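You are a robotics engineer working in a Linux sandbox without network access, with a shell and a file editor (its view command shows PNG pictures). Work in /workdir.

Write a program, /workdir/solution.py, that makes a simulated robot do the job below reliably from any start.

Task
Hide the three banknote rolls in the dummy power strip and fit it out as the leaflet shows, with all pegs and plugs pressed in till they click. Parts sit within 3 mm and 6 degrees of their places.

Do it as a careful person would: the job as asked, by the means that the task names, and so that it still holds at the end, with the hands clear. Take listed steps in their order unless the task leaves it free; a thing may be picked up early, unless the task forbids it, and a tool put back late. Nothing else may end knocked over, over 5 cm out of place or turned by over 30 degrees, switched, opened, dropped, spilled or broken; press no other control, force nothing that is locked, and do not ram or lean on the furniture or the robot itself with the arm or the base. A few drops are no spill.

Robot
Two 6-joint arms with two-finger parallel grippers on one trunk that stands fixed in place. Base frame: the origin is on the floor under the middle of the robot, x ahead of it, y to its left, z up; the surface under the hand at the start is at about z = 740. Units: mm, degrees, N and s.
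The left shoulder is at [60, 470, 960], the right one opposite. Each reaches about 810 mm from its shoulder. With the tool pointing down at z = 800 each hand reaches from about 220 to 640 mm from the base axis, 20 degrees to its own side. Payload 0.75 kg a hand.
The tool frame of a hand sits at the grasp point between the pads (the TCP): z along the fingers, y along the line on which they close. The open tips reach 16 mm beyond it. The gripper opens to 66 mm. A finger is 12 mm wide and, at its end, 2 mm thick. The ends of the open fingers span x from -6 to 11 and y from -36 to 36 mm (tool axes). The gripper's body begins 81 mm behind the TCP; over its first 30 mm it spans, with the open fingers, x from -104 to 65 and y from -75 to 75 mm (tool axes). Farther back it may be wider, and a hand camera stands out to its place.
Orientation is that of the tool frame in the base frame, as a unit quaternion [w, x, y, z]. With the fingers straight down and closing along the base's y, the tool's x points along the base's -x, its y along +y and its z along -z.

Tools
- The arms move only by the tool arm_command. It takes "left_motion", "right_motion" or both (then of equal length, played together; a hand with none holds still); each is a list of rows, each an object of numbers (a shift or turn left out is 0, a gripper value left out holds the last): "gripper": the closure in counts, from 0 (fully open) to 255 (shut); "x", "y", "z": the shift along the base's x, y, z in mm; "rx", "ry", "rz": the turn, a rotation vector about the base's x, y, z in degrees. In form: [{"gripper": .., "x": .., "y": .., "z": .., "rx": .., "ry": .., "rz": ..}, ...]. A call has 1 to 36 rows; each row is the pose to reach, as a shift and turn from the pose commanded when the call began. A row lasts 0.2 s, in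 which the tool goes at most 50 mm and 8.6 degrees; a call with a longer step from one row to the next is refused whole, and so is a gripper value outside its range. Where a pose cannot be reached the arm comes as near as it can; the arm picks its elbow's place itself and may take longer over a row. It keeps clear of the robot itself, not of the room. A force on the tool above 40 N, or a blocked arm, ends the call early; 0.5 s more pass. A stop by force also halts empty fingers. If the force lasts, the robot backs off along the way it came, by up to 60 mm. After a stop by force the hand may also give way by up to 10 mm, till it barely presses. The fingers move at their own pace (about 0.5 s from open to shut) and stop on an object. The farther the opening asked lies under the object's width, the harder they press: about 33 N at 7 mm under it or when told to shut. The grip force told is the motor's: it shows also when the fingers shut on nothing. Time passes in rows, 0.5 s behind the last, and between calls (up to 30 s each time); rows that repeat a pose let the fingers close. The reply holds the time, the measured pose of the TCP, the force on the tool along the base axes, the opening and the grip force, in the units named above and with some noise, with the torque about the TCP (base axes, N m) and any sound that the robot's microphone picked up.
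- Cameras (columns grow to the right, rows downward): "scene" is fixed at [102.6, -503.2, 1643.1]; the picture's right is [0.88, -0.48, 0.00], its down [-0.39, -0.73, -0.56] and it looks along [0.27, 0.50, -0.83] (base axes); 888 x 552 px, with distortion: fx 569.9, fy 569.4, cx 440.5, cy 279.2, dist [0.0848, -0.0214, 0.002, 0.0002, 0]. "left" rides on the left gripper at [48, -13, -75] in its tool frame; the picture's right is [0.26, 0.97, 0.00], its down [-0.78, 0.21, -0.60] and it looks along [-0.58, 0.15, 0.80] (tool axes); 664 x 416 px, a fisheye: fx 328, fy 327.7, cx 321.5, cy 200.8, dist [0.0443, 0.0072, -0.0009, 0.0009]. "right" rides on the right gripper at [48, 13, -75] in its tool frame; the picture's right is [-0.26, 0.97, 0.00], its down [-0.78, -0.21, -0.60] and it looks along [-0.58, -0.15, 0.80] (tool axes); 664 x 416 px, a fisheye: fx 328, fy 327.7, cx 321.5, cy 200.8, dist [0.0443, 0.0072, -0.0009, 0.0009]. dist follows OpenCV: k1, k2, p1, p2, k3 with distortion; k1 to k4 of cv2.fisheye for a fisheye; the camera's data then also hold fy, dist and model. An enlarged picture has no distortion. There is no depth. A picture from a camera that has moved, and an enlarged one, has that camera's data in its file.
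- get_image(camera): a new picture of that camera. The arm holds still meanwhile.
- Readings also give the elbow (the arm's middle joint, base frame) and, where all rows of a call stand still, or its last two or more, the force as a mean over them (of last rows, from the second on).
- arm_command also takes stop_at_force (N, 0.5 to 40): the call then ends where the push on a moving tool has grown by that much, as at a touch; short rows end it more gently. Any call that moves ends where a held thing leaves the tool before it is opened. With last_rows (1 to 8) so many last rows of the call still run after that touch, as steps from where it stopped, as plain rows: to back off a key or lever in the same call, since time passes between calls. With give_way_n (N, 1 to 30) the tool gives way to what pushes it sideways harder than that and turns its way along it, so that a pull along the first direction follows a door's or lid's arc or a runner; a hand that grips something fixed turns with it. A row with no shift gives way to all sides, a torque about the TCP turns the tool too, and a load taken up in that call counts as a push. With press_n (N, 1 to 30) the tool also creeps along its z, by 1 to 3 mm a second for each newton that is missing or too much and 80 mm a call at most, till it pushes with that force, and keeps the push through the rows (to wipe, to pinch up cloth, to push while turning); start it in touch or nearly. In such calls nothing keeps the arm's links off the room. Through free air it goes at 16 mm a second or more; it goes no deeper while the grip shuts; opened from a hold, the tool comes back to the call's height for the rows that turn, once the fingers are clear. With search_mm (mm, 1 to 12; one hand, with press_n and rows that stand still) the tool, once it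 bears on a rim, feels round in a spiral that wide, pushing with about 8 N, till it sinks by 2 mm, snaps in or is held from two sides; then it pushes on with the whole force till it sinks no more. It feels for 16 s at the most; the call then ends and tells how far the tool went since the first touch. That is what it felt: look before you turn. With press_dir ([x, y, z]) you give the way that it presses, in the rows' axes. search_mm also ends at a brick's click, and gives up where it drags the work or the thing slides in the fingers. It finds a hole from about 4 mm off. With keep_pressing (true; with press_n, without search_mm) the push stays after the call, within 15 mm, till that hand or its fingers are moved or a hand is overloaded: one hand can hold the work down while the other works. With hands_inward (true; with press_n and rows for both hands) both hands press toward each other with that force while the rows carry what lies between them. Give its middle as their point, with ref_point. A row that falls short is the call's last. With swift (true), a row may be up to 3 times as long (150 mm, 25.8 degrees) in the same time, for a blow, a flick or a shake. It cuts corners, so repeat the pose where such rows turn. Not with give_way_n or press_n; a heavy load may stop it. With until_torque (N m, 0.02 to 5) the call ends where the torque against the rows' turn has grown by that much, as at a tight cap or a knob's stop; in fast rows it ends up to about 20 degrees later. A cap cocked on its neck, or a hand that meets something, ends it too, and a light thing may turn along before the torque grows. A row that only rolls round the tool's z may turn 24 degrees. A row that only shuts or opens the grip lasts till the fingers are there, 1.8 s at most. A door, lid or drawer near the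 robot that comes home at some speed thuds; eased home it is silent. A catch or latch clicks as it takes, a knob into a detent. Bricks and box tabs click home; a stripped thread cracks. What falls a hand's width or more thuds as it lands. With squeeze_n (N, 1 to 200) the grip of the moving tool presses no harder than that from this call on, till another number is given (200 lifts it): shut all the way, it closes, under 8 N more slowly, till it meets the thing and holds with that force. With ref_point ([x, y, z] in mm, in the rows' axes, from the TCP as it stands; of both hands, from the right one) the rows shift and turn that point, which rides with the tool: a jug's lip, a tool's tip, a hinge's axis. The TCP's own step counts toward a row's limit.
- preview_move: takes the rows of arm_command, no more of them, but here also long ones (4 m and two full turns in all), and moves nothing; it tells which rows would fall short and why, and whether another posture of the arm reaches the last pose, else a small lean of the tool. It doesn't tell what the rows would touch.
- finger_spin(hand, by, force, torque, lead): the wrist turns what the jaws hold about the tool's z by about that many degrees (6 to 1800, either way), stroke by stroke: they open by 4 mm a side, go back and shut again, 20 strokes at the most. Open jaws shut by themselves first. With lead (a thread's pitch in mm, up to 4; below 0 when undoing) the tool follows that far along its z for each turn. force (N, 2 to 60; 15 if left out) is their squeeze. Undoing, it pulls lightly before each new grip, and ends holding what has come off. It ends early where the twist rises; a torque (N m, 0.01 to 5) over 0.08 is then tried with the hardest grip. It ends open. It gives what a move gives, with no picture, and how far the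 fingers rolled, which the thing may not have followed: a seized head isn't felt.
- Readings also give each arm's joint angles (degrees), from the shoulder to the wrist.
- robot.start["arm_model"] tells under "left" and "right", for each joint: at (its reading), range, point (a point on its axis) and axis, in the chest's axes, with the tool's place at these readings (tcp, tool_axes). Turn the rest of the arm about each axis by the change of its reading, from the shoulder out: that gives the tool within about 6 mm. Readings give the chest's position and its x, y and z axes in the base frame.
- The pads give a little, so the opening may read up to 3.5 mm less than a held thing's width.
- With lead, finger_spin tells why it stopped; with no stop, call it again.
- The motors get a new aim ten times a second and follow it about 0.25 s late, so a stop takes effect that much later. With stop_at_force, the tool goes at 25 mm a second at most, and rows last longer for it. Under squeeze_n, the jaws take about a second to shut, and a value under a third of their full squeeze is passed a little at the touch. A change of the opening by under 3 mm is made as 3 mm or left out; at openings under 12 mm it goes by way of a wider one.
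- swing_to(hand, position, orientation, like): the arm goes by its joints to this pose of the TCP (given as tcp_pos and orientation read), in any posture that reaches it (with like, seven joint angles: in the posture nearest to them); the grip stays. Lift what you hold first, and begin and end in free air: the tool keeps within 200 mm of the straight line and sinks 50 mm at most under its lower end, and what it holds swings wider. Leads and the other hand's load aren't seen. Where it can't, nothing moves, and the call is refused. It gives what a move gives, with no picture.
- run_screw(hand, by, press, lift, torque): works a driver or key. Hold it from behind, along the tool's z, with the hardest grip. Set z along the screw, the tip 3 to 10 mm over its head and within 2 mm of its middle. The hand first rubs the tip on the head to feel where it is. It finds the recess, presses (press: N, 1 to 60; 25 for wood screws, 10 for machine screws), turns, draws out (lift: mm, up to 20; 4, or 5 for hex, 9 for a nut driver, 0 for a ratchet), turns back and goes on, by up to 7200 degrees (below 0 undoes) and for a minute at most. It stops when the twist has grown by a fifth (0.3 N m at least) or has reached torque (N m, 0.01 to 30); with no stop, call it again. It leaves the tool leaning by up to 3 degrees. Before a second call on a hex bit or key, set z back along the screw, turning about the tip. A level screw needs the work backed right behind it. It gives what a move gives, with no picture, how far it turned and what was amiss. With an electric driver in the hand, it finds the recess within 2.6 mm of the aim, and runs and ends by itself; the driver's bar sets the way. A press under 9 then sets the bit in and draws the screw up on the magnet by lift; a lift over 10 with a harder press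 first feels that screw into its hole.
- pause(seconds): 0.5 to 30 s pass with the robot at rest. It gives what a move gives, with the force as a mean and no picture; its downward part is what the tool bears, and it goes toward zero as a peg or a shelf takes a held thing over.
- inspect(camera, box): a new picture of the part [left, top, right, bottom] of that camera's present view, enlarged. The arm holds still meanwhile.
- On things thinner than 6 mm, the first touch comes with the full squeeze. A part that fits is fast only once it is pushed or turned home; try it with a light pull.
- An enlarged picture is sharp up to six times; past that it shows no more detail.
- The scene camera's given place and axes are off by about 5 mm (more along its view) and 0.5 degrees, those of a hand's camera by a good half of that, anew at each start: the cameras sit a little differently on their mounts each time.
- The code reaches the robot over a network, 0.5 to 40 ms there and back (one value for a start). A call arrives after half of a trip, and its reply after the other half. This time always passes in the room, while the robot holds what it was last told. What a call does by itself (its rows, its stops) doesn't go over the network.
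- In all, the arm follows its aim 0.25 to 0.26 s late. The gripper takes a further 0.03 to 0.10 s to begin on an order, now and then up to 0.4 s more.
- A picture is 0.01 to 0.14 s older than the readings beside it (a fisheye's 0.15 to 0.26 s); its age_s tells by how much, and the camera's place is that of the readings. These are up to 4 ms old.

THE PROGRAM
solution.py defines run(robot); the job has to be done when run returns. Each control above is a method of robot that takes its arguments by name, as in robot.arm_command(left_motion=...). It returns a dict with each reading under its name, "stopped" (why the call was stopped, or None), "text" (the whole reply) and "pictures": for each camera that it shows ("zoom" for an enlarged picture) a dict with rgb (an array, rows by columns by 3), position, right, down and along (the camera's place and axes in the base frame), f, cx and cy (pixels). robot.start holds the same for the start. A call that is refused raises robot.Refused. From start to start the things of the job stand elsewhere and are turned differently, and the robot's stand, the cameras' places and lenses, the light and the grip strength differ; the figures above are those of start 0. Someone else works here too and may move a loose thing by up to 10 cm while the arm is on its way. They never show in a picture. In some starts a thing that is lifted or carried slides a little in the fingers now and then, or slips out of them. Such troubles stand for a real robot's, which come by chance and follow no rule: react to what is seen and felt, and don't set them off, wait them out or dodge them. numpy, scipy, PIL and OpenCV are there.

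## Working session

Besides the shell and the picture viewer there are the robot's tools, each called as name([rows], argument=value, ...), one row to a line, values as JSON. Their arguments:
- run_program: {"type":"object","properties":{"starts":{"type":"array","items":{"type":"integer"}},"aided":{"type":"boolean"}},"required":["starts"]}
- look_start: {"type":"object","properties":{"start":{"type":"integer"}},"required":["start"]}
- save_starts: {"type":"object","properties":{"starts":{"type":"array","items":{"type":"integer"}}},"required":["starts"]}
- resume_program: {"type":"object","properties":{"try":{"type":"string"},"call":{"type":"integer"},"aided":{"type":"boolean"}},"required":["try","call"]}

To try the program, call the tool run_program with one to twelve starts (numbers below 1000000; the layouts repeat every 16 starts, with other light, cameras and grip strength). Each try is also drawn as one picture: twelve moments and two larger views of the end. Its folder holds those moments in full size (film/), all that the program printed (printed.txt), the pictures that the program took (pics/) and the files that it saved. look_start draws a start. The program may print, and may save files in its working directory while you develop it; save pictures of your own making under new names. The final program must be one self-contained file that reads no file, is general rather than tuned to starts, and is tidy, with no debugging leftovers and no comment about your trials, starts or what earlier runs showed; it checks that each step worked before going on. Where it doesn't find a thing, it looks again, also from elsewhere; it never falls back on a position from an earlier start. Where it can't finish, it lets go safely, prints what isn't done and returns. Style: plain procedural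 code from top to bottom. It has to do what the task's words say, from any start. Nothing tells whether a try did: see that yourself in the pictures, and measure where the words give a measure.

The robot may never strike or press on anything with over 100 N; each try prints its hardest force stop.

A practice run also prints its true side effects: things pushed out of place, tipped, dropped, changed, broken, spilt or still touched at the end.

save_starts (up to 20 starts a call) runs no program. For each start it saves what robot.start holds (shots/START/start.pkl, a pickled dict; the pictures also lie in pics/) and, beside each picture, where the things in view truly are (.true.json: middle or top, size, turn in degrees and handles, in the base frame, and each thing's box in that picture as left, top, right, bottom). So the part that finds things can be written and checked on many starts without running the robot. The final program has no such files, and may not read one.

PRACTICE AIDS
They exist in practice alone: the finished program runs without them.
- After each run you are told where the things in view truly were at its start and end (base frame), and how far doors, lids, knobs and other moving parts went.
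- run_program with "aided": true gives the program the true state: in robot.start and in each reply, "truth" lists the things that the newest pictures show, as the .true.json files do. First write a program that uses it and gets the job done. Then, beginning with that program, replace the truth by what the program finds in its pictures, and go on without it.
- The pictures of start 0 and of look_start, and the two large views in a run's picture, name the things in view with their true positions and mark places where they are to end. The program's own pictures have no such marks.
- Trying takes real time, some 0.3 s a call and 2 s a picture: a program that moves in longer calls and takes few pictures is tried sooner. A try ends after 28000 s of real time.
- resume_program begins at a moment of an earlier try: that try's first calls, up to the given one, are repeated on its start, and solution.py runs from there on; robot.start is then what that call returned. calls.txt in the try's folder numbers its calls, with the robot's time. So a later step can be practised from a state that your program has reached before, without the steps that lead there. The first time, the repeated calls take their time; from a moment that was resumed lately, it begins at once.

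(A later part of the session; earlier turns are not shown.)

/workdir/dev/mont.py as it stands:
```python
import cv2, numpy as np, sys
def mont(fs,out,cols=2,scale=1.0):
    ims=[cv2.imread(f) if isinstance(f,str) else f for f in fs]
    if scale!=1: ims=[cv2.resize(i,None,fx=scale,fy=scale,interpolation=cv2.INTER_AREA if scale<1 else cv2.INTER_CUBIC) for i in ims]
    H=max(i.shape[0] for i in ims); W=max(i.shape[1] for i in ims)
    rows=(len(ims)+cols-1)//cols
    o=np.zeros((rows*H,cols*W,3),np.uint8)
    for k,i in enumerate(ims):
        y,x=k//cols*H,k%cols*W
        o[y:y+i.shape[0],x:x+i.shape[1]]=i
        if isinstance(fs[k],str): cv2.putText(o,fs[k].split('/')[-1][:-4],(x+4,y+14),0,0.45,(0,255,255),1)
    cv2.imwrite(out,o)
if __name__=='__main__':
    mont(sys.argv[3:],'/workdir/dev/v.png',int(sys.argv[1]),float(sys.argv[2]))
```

View /workdir/dev/a.png

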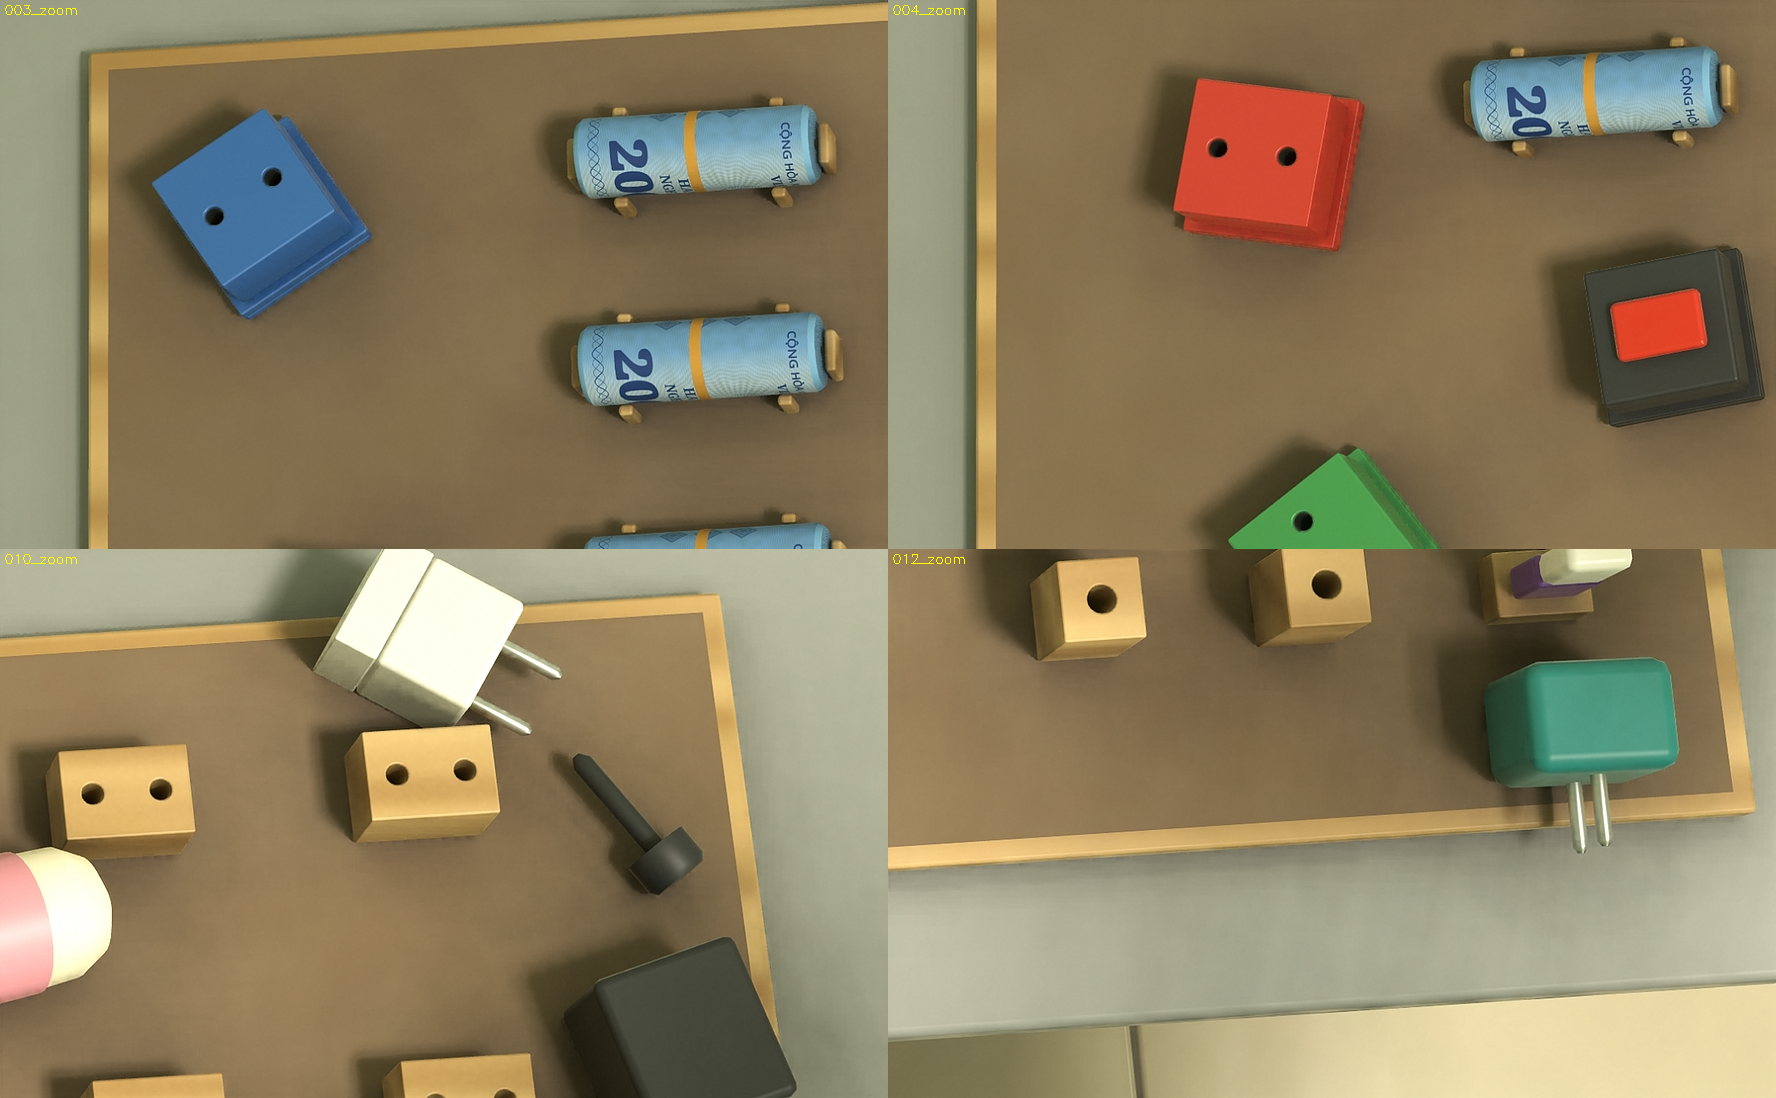

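View /workdir/dev/v.png

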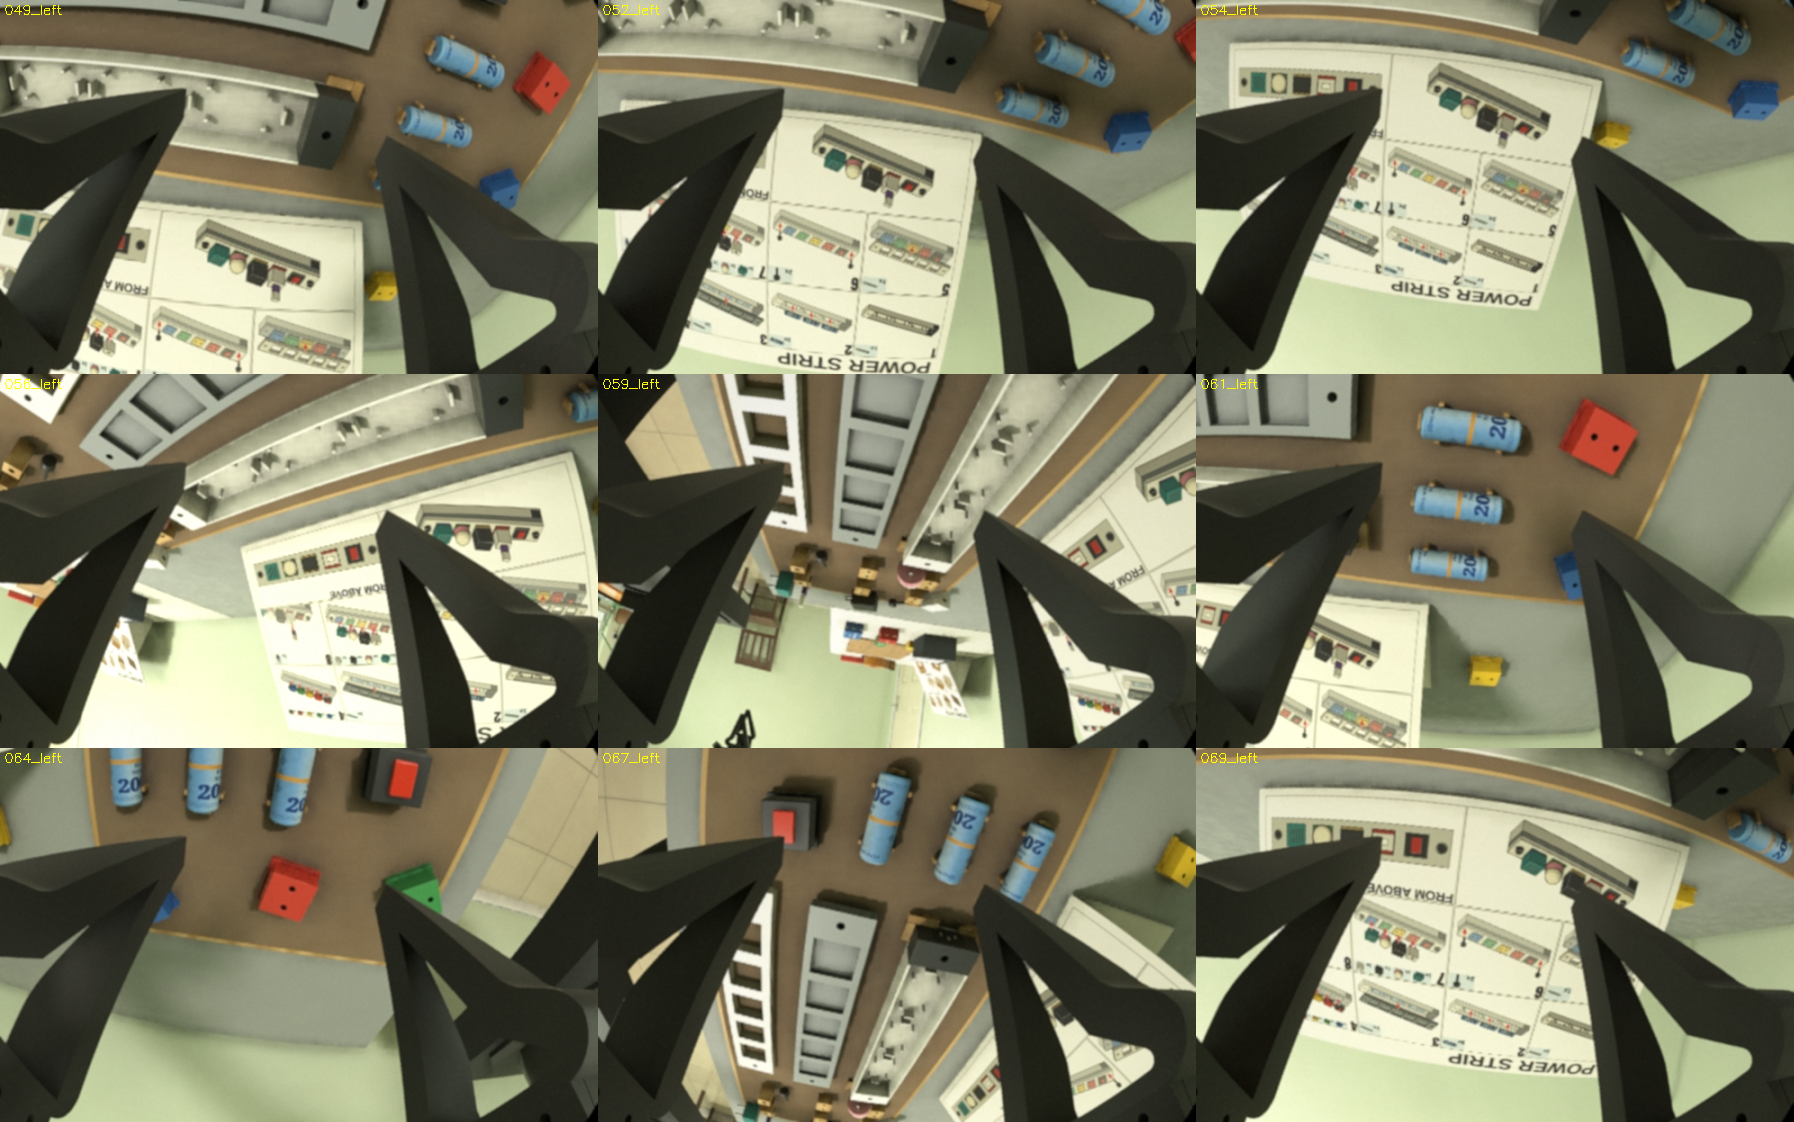

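```bash
cd /workdir; python3 -c "
import pickle
L=pickle.load(open('runs/003_start15/log.pkl','rb'))
print([(l[0][:3],round(l[3],1)) for l in L if l[0]!='arm_command'])
print(L[2][2].keys()); print(L[0][2].keys())
"
cat > dev/harness.py <<'EOF'
import numpy as np, pickle, time, os, cv2
from scipy.spatial.transform import Rotation as Rot
LOG=[]; ROB=[None]; cmd={}; LAST={}
def pose(r,h):
    w,x,y,z=r[h+'_orientation']
    return np.array(r[h+'_tcp_pos']),Rot.from_quat([x,y,z,w]).as_matrix()
def begin(robot):
    ROB[0]=robot; LAST.update(robot.start)
    LOG.append(('start',{},dict(robot.start),0))
    for h in ('left','right'): cmd[h]=pose(robot.start,h)
def call(name,**k):
    t=time.time()
    r=getattr(ROB[0],name)(**k)
    LAST.update(r)
    LOG.append((name,k,dict(r),time.time()-t))
    return r
def go(tg,grip=None,n=None,hold=0):
    m={}; N=1
    for h,(p,R) in tg.items():
        d=np.array(p)-cmd[h][0]; rv=Rot.from_matrix(R@cmd[h][1].T).as_rotvec(degrees=True)
        m[h]=(d,rv); N=max(N,int(np.ceil(np.linalg.norm(d)/35)),int(np.ceil(np.linalg.norm(rv)/8)))
    N=n or N
    k={}
    for h,(d,rv) in m.items():
        k[h+'_motion']=[dict(zip(('x','y','z','rx','ry','rz'),map(float,np.r_[d,rv]*min(1,(i+1)/N))),**({} if grip is None else {'gripper':grip})) for i in range(N+hold)]
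    r=call('arm_command',**k)
    for h in tg: cmd[h]=(np.array(tg[h][0],float),tg[h][1])
    if r['stopped']: print('STOPPED',r['stopped'])
    return r
D=np.diag([-1.,1,-1])
def O(yaw,tilt,roll=0): return Rot.from_euler('ZY',[yaw,-tilt],degrees=True).as_matrix()@D@Rot.from_euler('z',roll,degrees=True).as_matrix()
def proj(p,X):
    X=np.atleast_2d(np.array(X,float)); c=(X-p['position'])@np.array([p['right'],p['down'],p['along']]).T
    xy=c[:,:2]/c[:,2:]; r2=(xy**2).sum(1,keepdims=True)
    if p.get('model')=='fisheye':
        r=np.sqrt(r2)+1e-9; t=np.arctan(r); k=p['dist']; xy=xy/r*t*(1+k[0]*t**2+k[1]*t**4+k[2]*t**6+k[3]*t**8)
    elif p.get('model')=='radial':
        k=p['dist']; xy=xy*(1+k[0]*r2+k[1]*r2**2)
    return xy*p['f']+[p['cx'],p['cy']]
def zoom(cam,p,X,half):
    u=proj(p,X)[0]; d=np.linalg.norm(np.array(X)-p['position']); h=max(half*p['f']/d,p['rgb'].shape[0]/12); w=h*1.6
    H,W=p['rgb'].shape[:2]
    u=np.clip(u,[w,h],[W-w,H-h])
    return call('inspect',camera=cam,box=[int(u[0]-w),int(u[1]-h),int(u[0]+w),int(u[1]+h)])
def end(): pickle.dump(LOG,open('log.pkl','wb'))
EOF
cp dev/harness.py solution.py; cat >> solution.py <<'EOF'
def run(robot):
    begin(robot)
    T=robot.start['truth']
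    print(type(T), str(T)[:300])
    things=T if isinstance(T,list) else T
    go({'left':([250,560,1050],O(0,0)),'right':([250,-560,1050],O(0,0))})
    p=call('get_image',camera='scene')['pictures']['scene']
    import re
    deck=[t for t in things if t['name']=='socket deck'][0]['centre']
    for dx in (-70,30,120):
        for y in (-340,-230,-110,0,110,245,360):
            zoom('scene',p,[deck[0]+dx,deck[1]+y,765],60)
    end()
EOF
```

```text
[('get', 0.7), ('ins', 0.6), ('ins', 0.5), ('ins', 0.5), ('ins', 0.5), ('ins', 0.5), ('ins', 0.5), ('ins', 0.5), ('ins', 0.5), ('ins', 0.5), ('ins', 0.5), ('get', 0.6), ('get', 0.8), ('get', 0.5), ('get', 0.9), ('get', 1.1), ('get', 0.8), ('get', 0.9), ('get', 1.0), ('get', 0.7), ('pre', 0.1)]
dict_keys(['stopped', 'text', '5.99 times; it has an f, cx and cy of its own', 'truth', 'pictures'])
dict_keys(['stopped', 'text', 'clock', 'left_tcp_pos', 'left_orientation', 'left_ft_force', 'left_moment', 'left_grip_width', 'left_grasp_force', 'left_joint angles', 'left_elbow', 'right_tcp_pos', 'right_orientation', 'right_ft_force', 'right_moment', 'right_grip_width', 'right_grasp_force', 'right_joint angles', 'right_elbow', "left joints allow a turn about the tool's z of", "right joints allow a turn about the tool's z of", 'chest position', 'chest axes', 'truth', 'pictures'])
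```

run_program(starts=[2,7,9,14], aided=true)

```text
start 2: the program ran to its end; ended at 4 s after 23 calls; force stops 0; side effects: none; picture: runs/004_start2/film.png
truly, at the start (base frame, mm): blue banknote roll middle [518.0, 345.0, 759.0], turned 0.0 degrees; blue banknote roll middle [458.0, 345.0, 759.0], turned 0.0 degrees; blue banknote roll middle [398.0, 345.0, 759.0], turned 0.0 degrees; socket deck middle [385.0, 100.0, 756.0], turned -90.0 degrees; switch insert middle [287.0, 316.0, 762.0], turned -23.0 degrees; red socket insert middle [356.0, 505.0, 760.0], turned -85.0 degrees; yellow socket insert middle [547.0, 433.0, 760.0], turned 1.0 degrees; green socket insert middle [299.0, 423.0, 760.0], turned 151.0 degrees; blue socket insert middle [483.0, 496.0, 760.0], turned 155.0 degrees; face frame middle [293.0, 100.0, 754.0], turned -90.0 degrees; locking peg middle [320.0, -100.0, 757.0], turned -136.0 degrees; locking peg middle [276.0, -208.0, 757.0], turned -75.0 degrees; phone charger middle [492.0, -264.0, 761.0], turned 36.0 degrees; mains adaptor middle [357.0, -204.0, 764.0], turned 177.0 degrees; night light middle [463.0, -154.0, 768.0], turned -125.0 degrees; mosquito repeller middle [367.0, -312.0, 768.0], turned -87.0 degrees
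truly, at the end (base frame, mm): blue banknote roll middle [518.0, 345.0, 759.0], turned 0.0 degrees; blue banknote roll middle [458.0, 345.0, 759.0], turned 0.0 degrees; blue banknote roll middle [398.0, 345.0, 759.0], turned 0.0 degrees; socket deck middle [385.0, 100.0, 756.0], turned -90.0 degrees; switch insert middle [287.0, 316.0, 762.0], turned -23.0 degrees; red socket insert middle [356.0, 505.0, 760.0], turned -85.0 degrees; yellow socket insert middle [547.0, 433.0, 760.0], turned 1.0 degrees; green socket insert middle [299.0, 423.0, 760.0], turned 151.0 degrees; blue socket insert middle [483.0, 496.0, 760.0], turned 155.0 degrees; face frame middle [293.0, 100.0, 754.0], turned -90.0 degrees; locking peg middle [320.0, -100.0, 757.0], turned -136.0 degrees; locking peg middle [276.0, -208.0, 757.0], turned -75.0 degrees; phone charger middle [492.0, -264.0, 761.0], turned 36.0 degrees; mains adaptor middle [357.0, -204.0, 764.0], turned 177.0 degrees; night light middle [463.0, -154.0, 768.0], turned -125.0 degrees; mosquito repeller middle [367.0, -312.0, 768.0], turned -87.0 degrees
<class 'list'> [{'name': 'blue banknote roll', 'centre': [518.0, 345.0, 759.0], 'size': [22.0, 22.0, 65.0], 'yaw': 0.0, 'tilt': 90, 'foot_top_z': [748.0, 770.0]}, {'name': 'blue banknote roll', 'centre': [458.0, 345.0, 759.0], 'size': [22.0, 22.0, 65.0], 'yaw': 0.0, 'tilt': 90, 'foot_top_z': [748.0, 770.0]}, {'nam

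start 7: the program ran to its end; ended at 4 s after 23 calls; force stops 0; side effects: none; picture: runs/004_start7/film.png
truly, at the start (base frame, mm): blue banknote roll middle [568.0, 295.0, 759.0], turned 0.0 degrees; blue banknote roll middle [508.0, 295.0, 759.0], turned 0.0 degrees; blue banknote roll middle [448.0, 295.0, 759.0], turned 0.0 degrees; socket deck middle [435.0, 50.0, 756.0], turned -90.0 degrees; switch insert middle [398.0, 347.0, 762.0], turned 180.0 degrees; red socket insert middle [366.0, 446.0, 760.0], turned -50.0 degrees; yellow socket insert middle [596.0, 400.0, 760.0], turned 100.0 degrees; green socket insert middle [309.0, 273.0, 760.0], turned 4.0 degrees; blue socket insert middle [458.0, 445.0, 760.0], turned -114.0 degrees; face frame middle [343.0, 50.0, 754.0], turned -90.0 degrees; locking peg middle [416.0, -262.0, 757.0], turned 94.0 degrees; locking peg middle [295.0, -234.0, 751.0], turned 121.0 degrees; phone charger middle [558.0, -275.0, 779.0], turned -90.0 degrees; mains adaptor middle [296.0, -310.0, 764.0], turned 176.0 degrees; night light middle [660.0, -208.0, 761.0], turned 45.0 degrees; mosquito repeller middle [481.0, -337.0, 768.0], turned -108.0 degrees
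truly, at the end (base frame, mm): blue banknote roll middle [568.0, 295.0, 759.0], turned 0.0 degrees; blue banknote roll middle [508.0, 295.0, 759.0], turned 0.0 degrees; blue banknote roll middle [448.0, 295.0, 759.0], turned 0.0 degrees; socket deck middle [435.0, 50.0, 756.0], turned -90.0 degrees; switch insert middle [398.0, 347.0, 762.0], turned 180.0 degrees; red socket insert middle [366.0, 446.0, 760.0], turned -50.0 degrees; yellow socket insert middle [596.0, 400.0, 760.0], turned 100.0 degrees; green socket insert middle [309.0, 273.0, 760.0], turned 4.0 degrees; blue socket insert middle [458.0, 445.0, 760.0], turned -114.0 degrees; face frame middle [343.0, 50.0, 754.0], turned -90.0 degrees; locking peg middle [416.0, -262.0, 757.0], turned 94.0 degrees; locking peg middle [295.0, -234.0, 751.0], turned 121.0 degrees; phone charger middle [558.0, -275.0, 779.0], turned -90.0 degrees; mains adaptor middle [296.0, -310.0, 764.0], turned 176.0 degrees; night light middle [660.0, -208.0, 761.0], turned 45.0 degrees; mosquito repeller middle [481.0, -337.0, 768.0], turned -108.0 degrees
<class 'list'> [{'name': 'blue banknote roll', 'centre': [568.0, 295.0, 759.0], 'size': [22.0, 22.0, 65.0], 'yaw': 0.0, 'tilt': 90, 'foot_top_z': [748.0, 770.0]}, {'name': 'blue banknote roll', 'centre': [508.0, 295.0, 759.0], 'size': [22.0, 22.0, 65.0], 'yaw': 0.0, 'tilt': 90, 'foot_top_z': [748.0, 770.0]}, {'nam

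start 9: the program ran to its end; ended at 4 s after 23 calls; force stops 0; side effects: none; picture: runs/004_start9/film.png
truly, at the start (base frame, mm): blue banknote roll middle [618.0, 345.0, 759.0], turned 0.0 degrees; blue banknote roll middle [558.0, 345.0, 759.0], turned 0.0 degrees; blue banknote roll middle [498.0, 345.0, 759.0], turned 0.0 degrees; socket deck middle [485.0, 100.0, 756.0], turned -90.0 degrees; switch insert middle [394.0, 374.0, 762.0], turned 6.0 degrees; red socket insert middle [538.0, 480.0, 760.0], turned 60.0 degrees; yellow socket insert middle [762.0, 402.0, 752.0], turned -134.0 degrees; green socket insert middle [384.0, 474.0, 760.0], turned 3.0 degrees; blue socket insert middle [416.0, 308.0, 760.0], turned 88.0 degrees; face frame middle [393.0, 100.0, 754.0], turned -90.0 degrees; locking peg middle [452.0, -300.0, 757.0], turned 160.0 degrees; locking peg middle [518.0, -251.0, 757.0], turned 81.0 degrees; phone charger middle [689.0, -214.0, 753.0], turned -10.0 degrees; mains adaptor middle [632.0, -280.0, 764.0], turned 54.0 degrees; night light middle [598.0, -93.0, 769.0], turned -175.0 degrees; mosquito repeller middle [348.0, -263.0, 768.0], turned 175.0 degrees
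truly, at the end (base frame, mm): blue banknote roll middle [618.0, 345.0, 759.0], turned 0.0 degrees; blue banknote roll middle [558.0, 345.0, 759.0], turned 0.0 degrees; blue banknote roll middle [498.0, 345.0, 759.0], turned 0.0 degrees; socket deck middle [485.0, 100.0, 756.0], turned -90.0 degrees; switch insert middle [394.0, 374.0, 762.0], turned 6.0 degrees; red socket insert middle [538.0, 480.0, 760.0], turned 60.0 degrees; yellow socket insert middle [762.0, 402.0, 752.0], turned -134.0 degrees; green socket insert middle [384.0, 474.0, 760.0], turned 3.0 degrees; blue socket insert middle [416.0, 308.0, 760.0], turned 88.0 degrees; face frame middle [393.0, 100.0, 754.0], turned -90.0 degrees; locking peg middle [452.0, -300.0, 757.0], turned 160.0 degrees; locking peg middle [518.0, -251.0, 757.0], turned 81.0 degrees; phone charger middle [689.0, -214.0, 753.0], turned -10.0 degrees; mains adaptor middle [632.0, -280.0, 764.0], turned 54.0 degrees; night light middle [598.0, -93.0, 769.0], turned -175.0 degrees; mosquito repeller middle [348.0, -263.0, 768.0], turned 175.0 degrees
<class 'list'> [{'name': 'blue banknote roll', 'centre': [618.0, 345.0, 759.0], 'size': [22.0, 22.0, 65.0], 'yaw': 0.0, 'tilt': 90, 'foot_top_z': [748.0, 770.0]}, {'name': 'blue banknote roll', 'centre': [558.0, 345.0, 759.0], 'size': [22.0, 22.0, 65.0], 'yaw': 0.0, 'tilt': 90, 'foot_top_z': [748.0, 770.0]}, {'nam

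start 14: the program ran to its end; ended at 4 s after 23 calls; force stops 0; side effects: none; picture: runs/004_start14/film.png
truly, at the start (base frame, mm): blue banknote roll middle [618.0, 245.0, 759.0], turned 0.0 degrees; blue banknote roll middle [558.0, 245.0, 759.0], turned 0.0 degrees; blue banknote roll middle [498.0, 245.0, 759.0], turned 0.0 degrees; socket deck middle [485.0, 0.0, 756.0], turned -90.0 degrees; switch insert middle [381.0, 231.0, 762.0], turned 52.0 degrees; red socket insert middle [478.0, 319.0, 760.0], turned 12.0 degrees; yellow socket insert middle [614.0, 349.0, 760.0], turned -160.0 degrees; green socket insert middle [355.0, 333.0, 760.0], turned -149.0 degrees; blue socket insert middle [542.0, 406.0, 760.0], turned 109.0 degrees; face frame middle [393.0, 0.0, 754.0], turned -90.0 degrees; locking peg middle [451.0, -197.0, 757.0], turned -167.0 degrees; locking peg middle [338.0, -121.0, 751.0], turned 142.0 degrees; phone charger middle [575.0, -308.0, 761.0], turned 161.0 degrees; mains adaptor middle [639.0, -391.0, 764.0], turned -117.0 degrees; night light middle [701.0, -274.0, 761.0], turned 42.0 degrees; mosquito repeller middle [505.0, -376.0, 768.0], turned -17.0 degrees
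truly, at the end (base frame, mm): blue banknote roll middle [618.0, 245.0, 759.0], turned 0.0 degrees; blue banknote roll middle [558.0, 245.0, 759.0], turned 0.0 degrees; blue banknote roll middle [498.0, 245.0, 759.0], turned 0.0 degrees; socket deck middle [485.0, 0.0, 756.0], turned -90.0 degrees; switch insert middle [381.0, 231.0, 762.0], turned 52.0 degrees; red socket insert middle [478.0, 319.0, 760.0], turned 12.0 degrees; yellow socket insert middle [614.0, 349.0, 760.0], turned -160.0 degrees; green socket insert middle [355.0, 333.0, 760.0], turned -149.0 degrees; blue socket insert middle [542.0, 406.0, 760.0], turned 109.0 degrees; face frame middle [393.0, 0.0, 754.0], turned -90.0 degrees; locking peg middle [451.0, -197.0, 757.0], turned -167.0 degrees; locking peg middle [338.0, -121.0, 751.0], turned 142.0 degrees; phone charger middle [575.0, -308.0, 761.0], turned 161.0 degrees; mains adaptor middle [639.0, -391.0, 764.0], turned -117.0 degrees; night light middle [701.0, -274.0, 761.0], turned 42.0 degrees; mosquito repeller middle [505.0, -376.0, 768.0], turned -17.0 degrees
<class 'list'> [{'name': 'blue banknote roll', 'centre': [618.0, 245.0, 759.0], 'size': [22.0, 22.0, 65.0], 'yaw': 0.0, 'tilt': 90, 'foot_top_z': [748.0, 770.0]}, {'name': 'blue banknote roll', 'centre': [558.0, 245.0, 759.0], 'size': [22.0, 22.0, 65.0], 'yaw': 0.0, 'tilt': 90, 'foot_top_z': [748.0, 770.0]}, {'nam
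```

```bash
cd /workdir; ls runs/004_start2/pics/*.png | tr '\n' ' ' | sed 's/runs.004_start2.pics.//g'; cd runs/004_start2/pics; python3 ../../../dev/mont.py 2 1 003_zoom.png 011_zoom.png 017_zoom.png 019_zoom.png
```

```text
000_left.png 000_right.png 000_scene.png 002_scene.png 003_zoom.png 004_zoom.png 005_zoom.png 006_zoom.png 007_zoom.png 008_zoom.png 009_zoom.png 010_zoom.png 011_zoom.png 012_zoom.png 013_zoom.png 014_zoom.png 015_zoom.png 016_zoom.png 017_zoom.png 018_zoom.png 019_zoom.png 020_zoom.png 021_zoom.png 022_zoom.png 023_zoom.png 
```

View /workdir/dev/v.png

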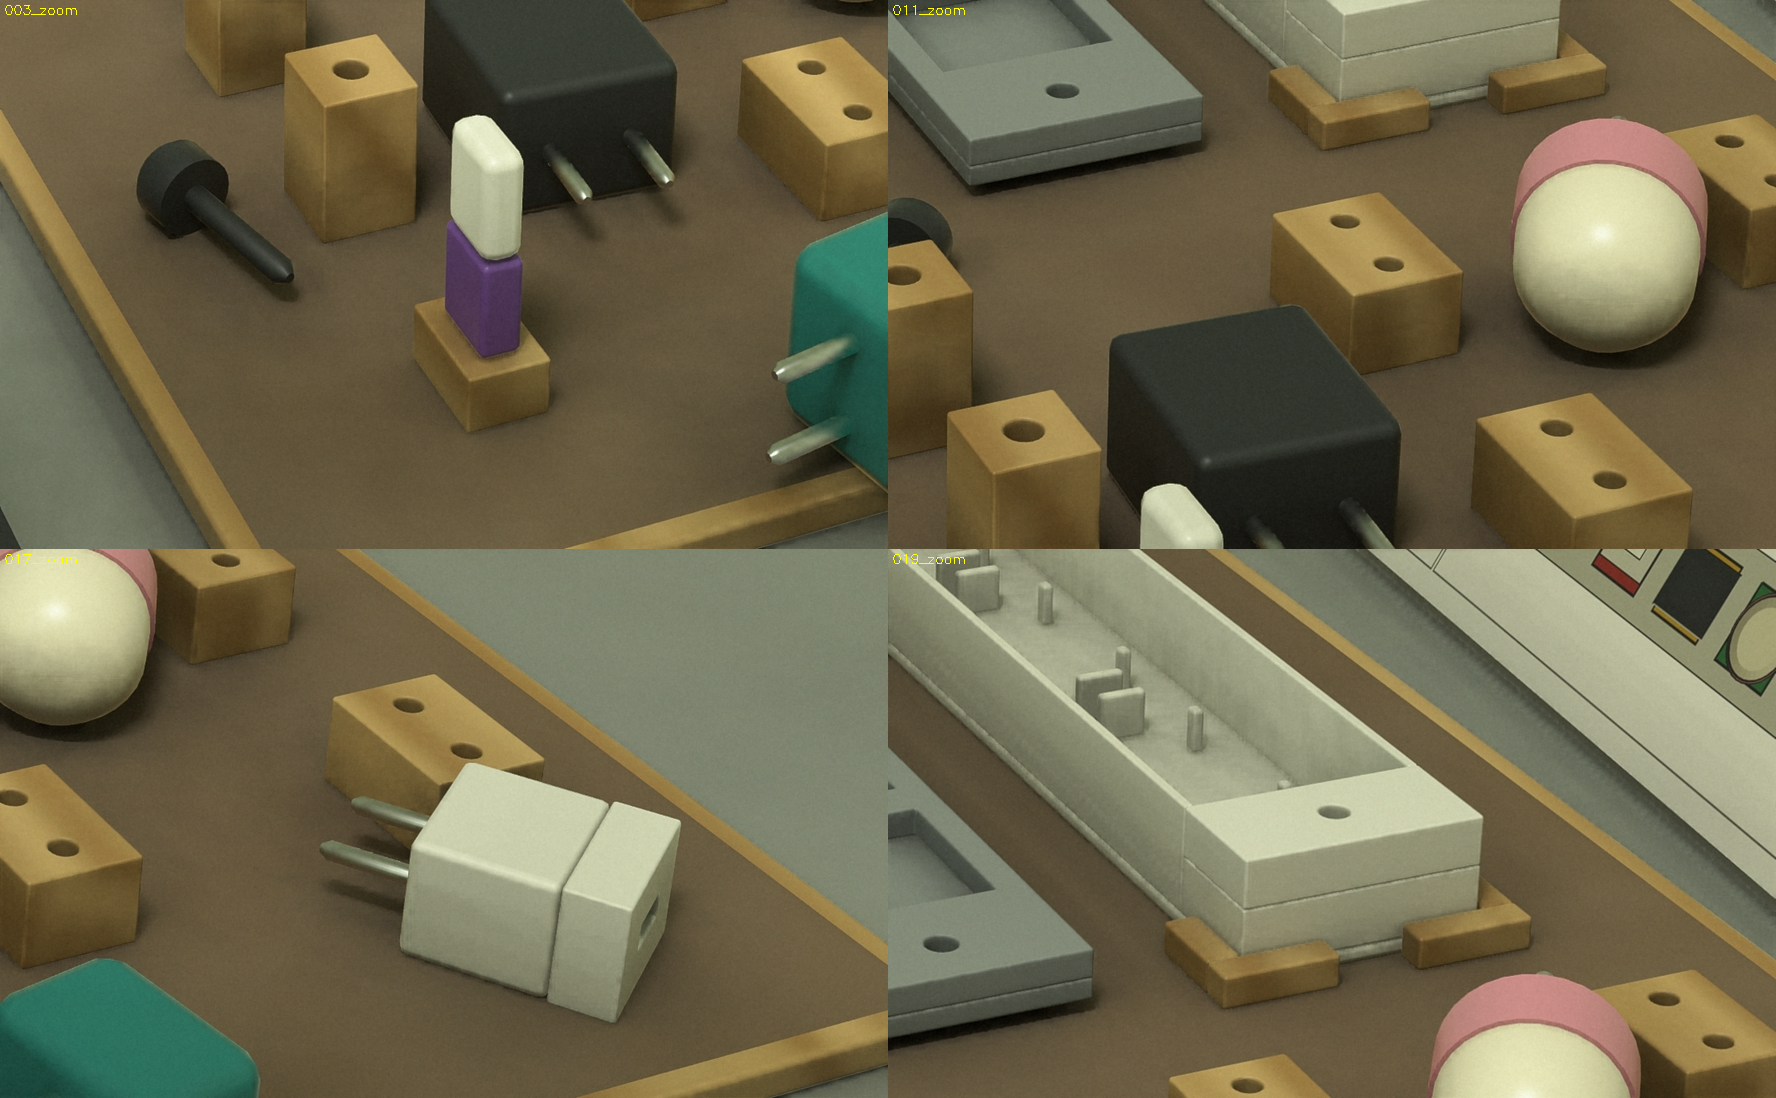

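```bash
cd /workdir; cat > dev/ortho.py <<'EOF'
import pickle,cv2,numpy as np,sys
sys.path.insert(0,'/workdir/dev')
from harness import proj
def load(run):
    L=pickle.load(open(f'/workdir/runs/{run}/log.pkl','rb'))
    return L,[p for l in L[1:] for c,p in l[2].get('pictures',{}).items()]
def ortho(pics,x0,x1,y0,y1,z,s):
    xs=np.arange(x1,x0,-s); ys=np.arange(y1,y0,-s)
    X,Y=np.meshgrid(xs,ys,indexing='ij'); P=np.c_[X.ravel(),Y.ravel(),np.full(X.size,z)]
    out=np.zeros(X.shape+(3,),np.uint8)
    for p in pics:
        u=proj(p,P).reshape(X.shape+(2,)).astype(np.float32); H,W=p['rgb'].shape[:2]
        m=(u[...,0]>1)&(u[...,0]<W-2)&(u[...,1]>1)&(u[...,1]<H-2)
        out[m]=cv2.remap(p['rgb'],u[...,0],u[...,1],cv2.INTER_LINEAR)[m]
    return out[...,::-1].copy()
if __name__=='__main__':
    L,pics=load('004_start14')
    o=ortho(pics,320,680,-430,430,748,0.5)
    for x in range(350,680,50): cv2.line(o,(0,(680-x)*2),(12,(680-x)*2),(0,255,255)); cv2.putText(o,str(x),(14,(680-x)*2+4),0,.4,(0,255,255))
    cv2.imwrite('/workdir/dev/v.png',o); print(pics[0]['position'])
EOF
python3 dev/ortho.py
```

```text
[ 234.7  210.  1843.7]
```

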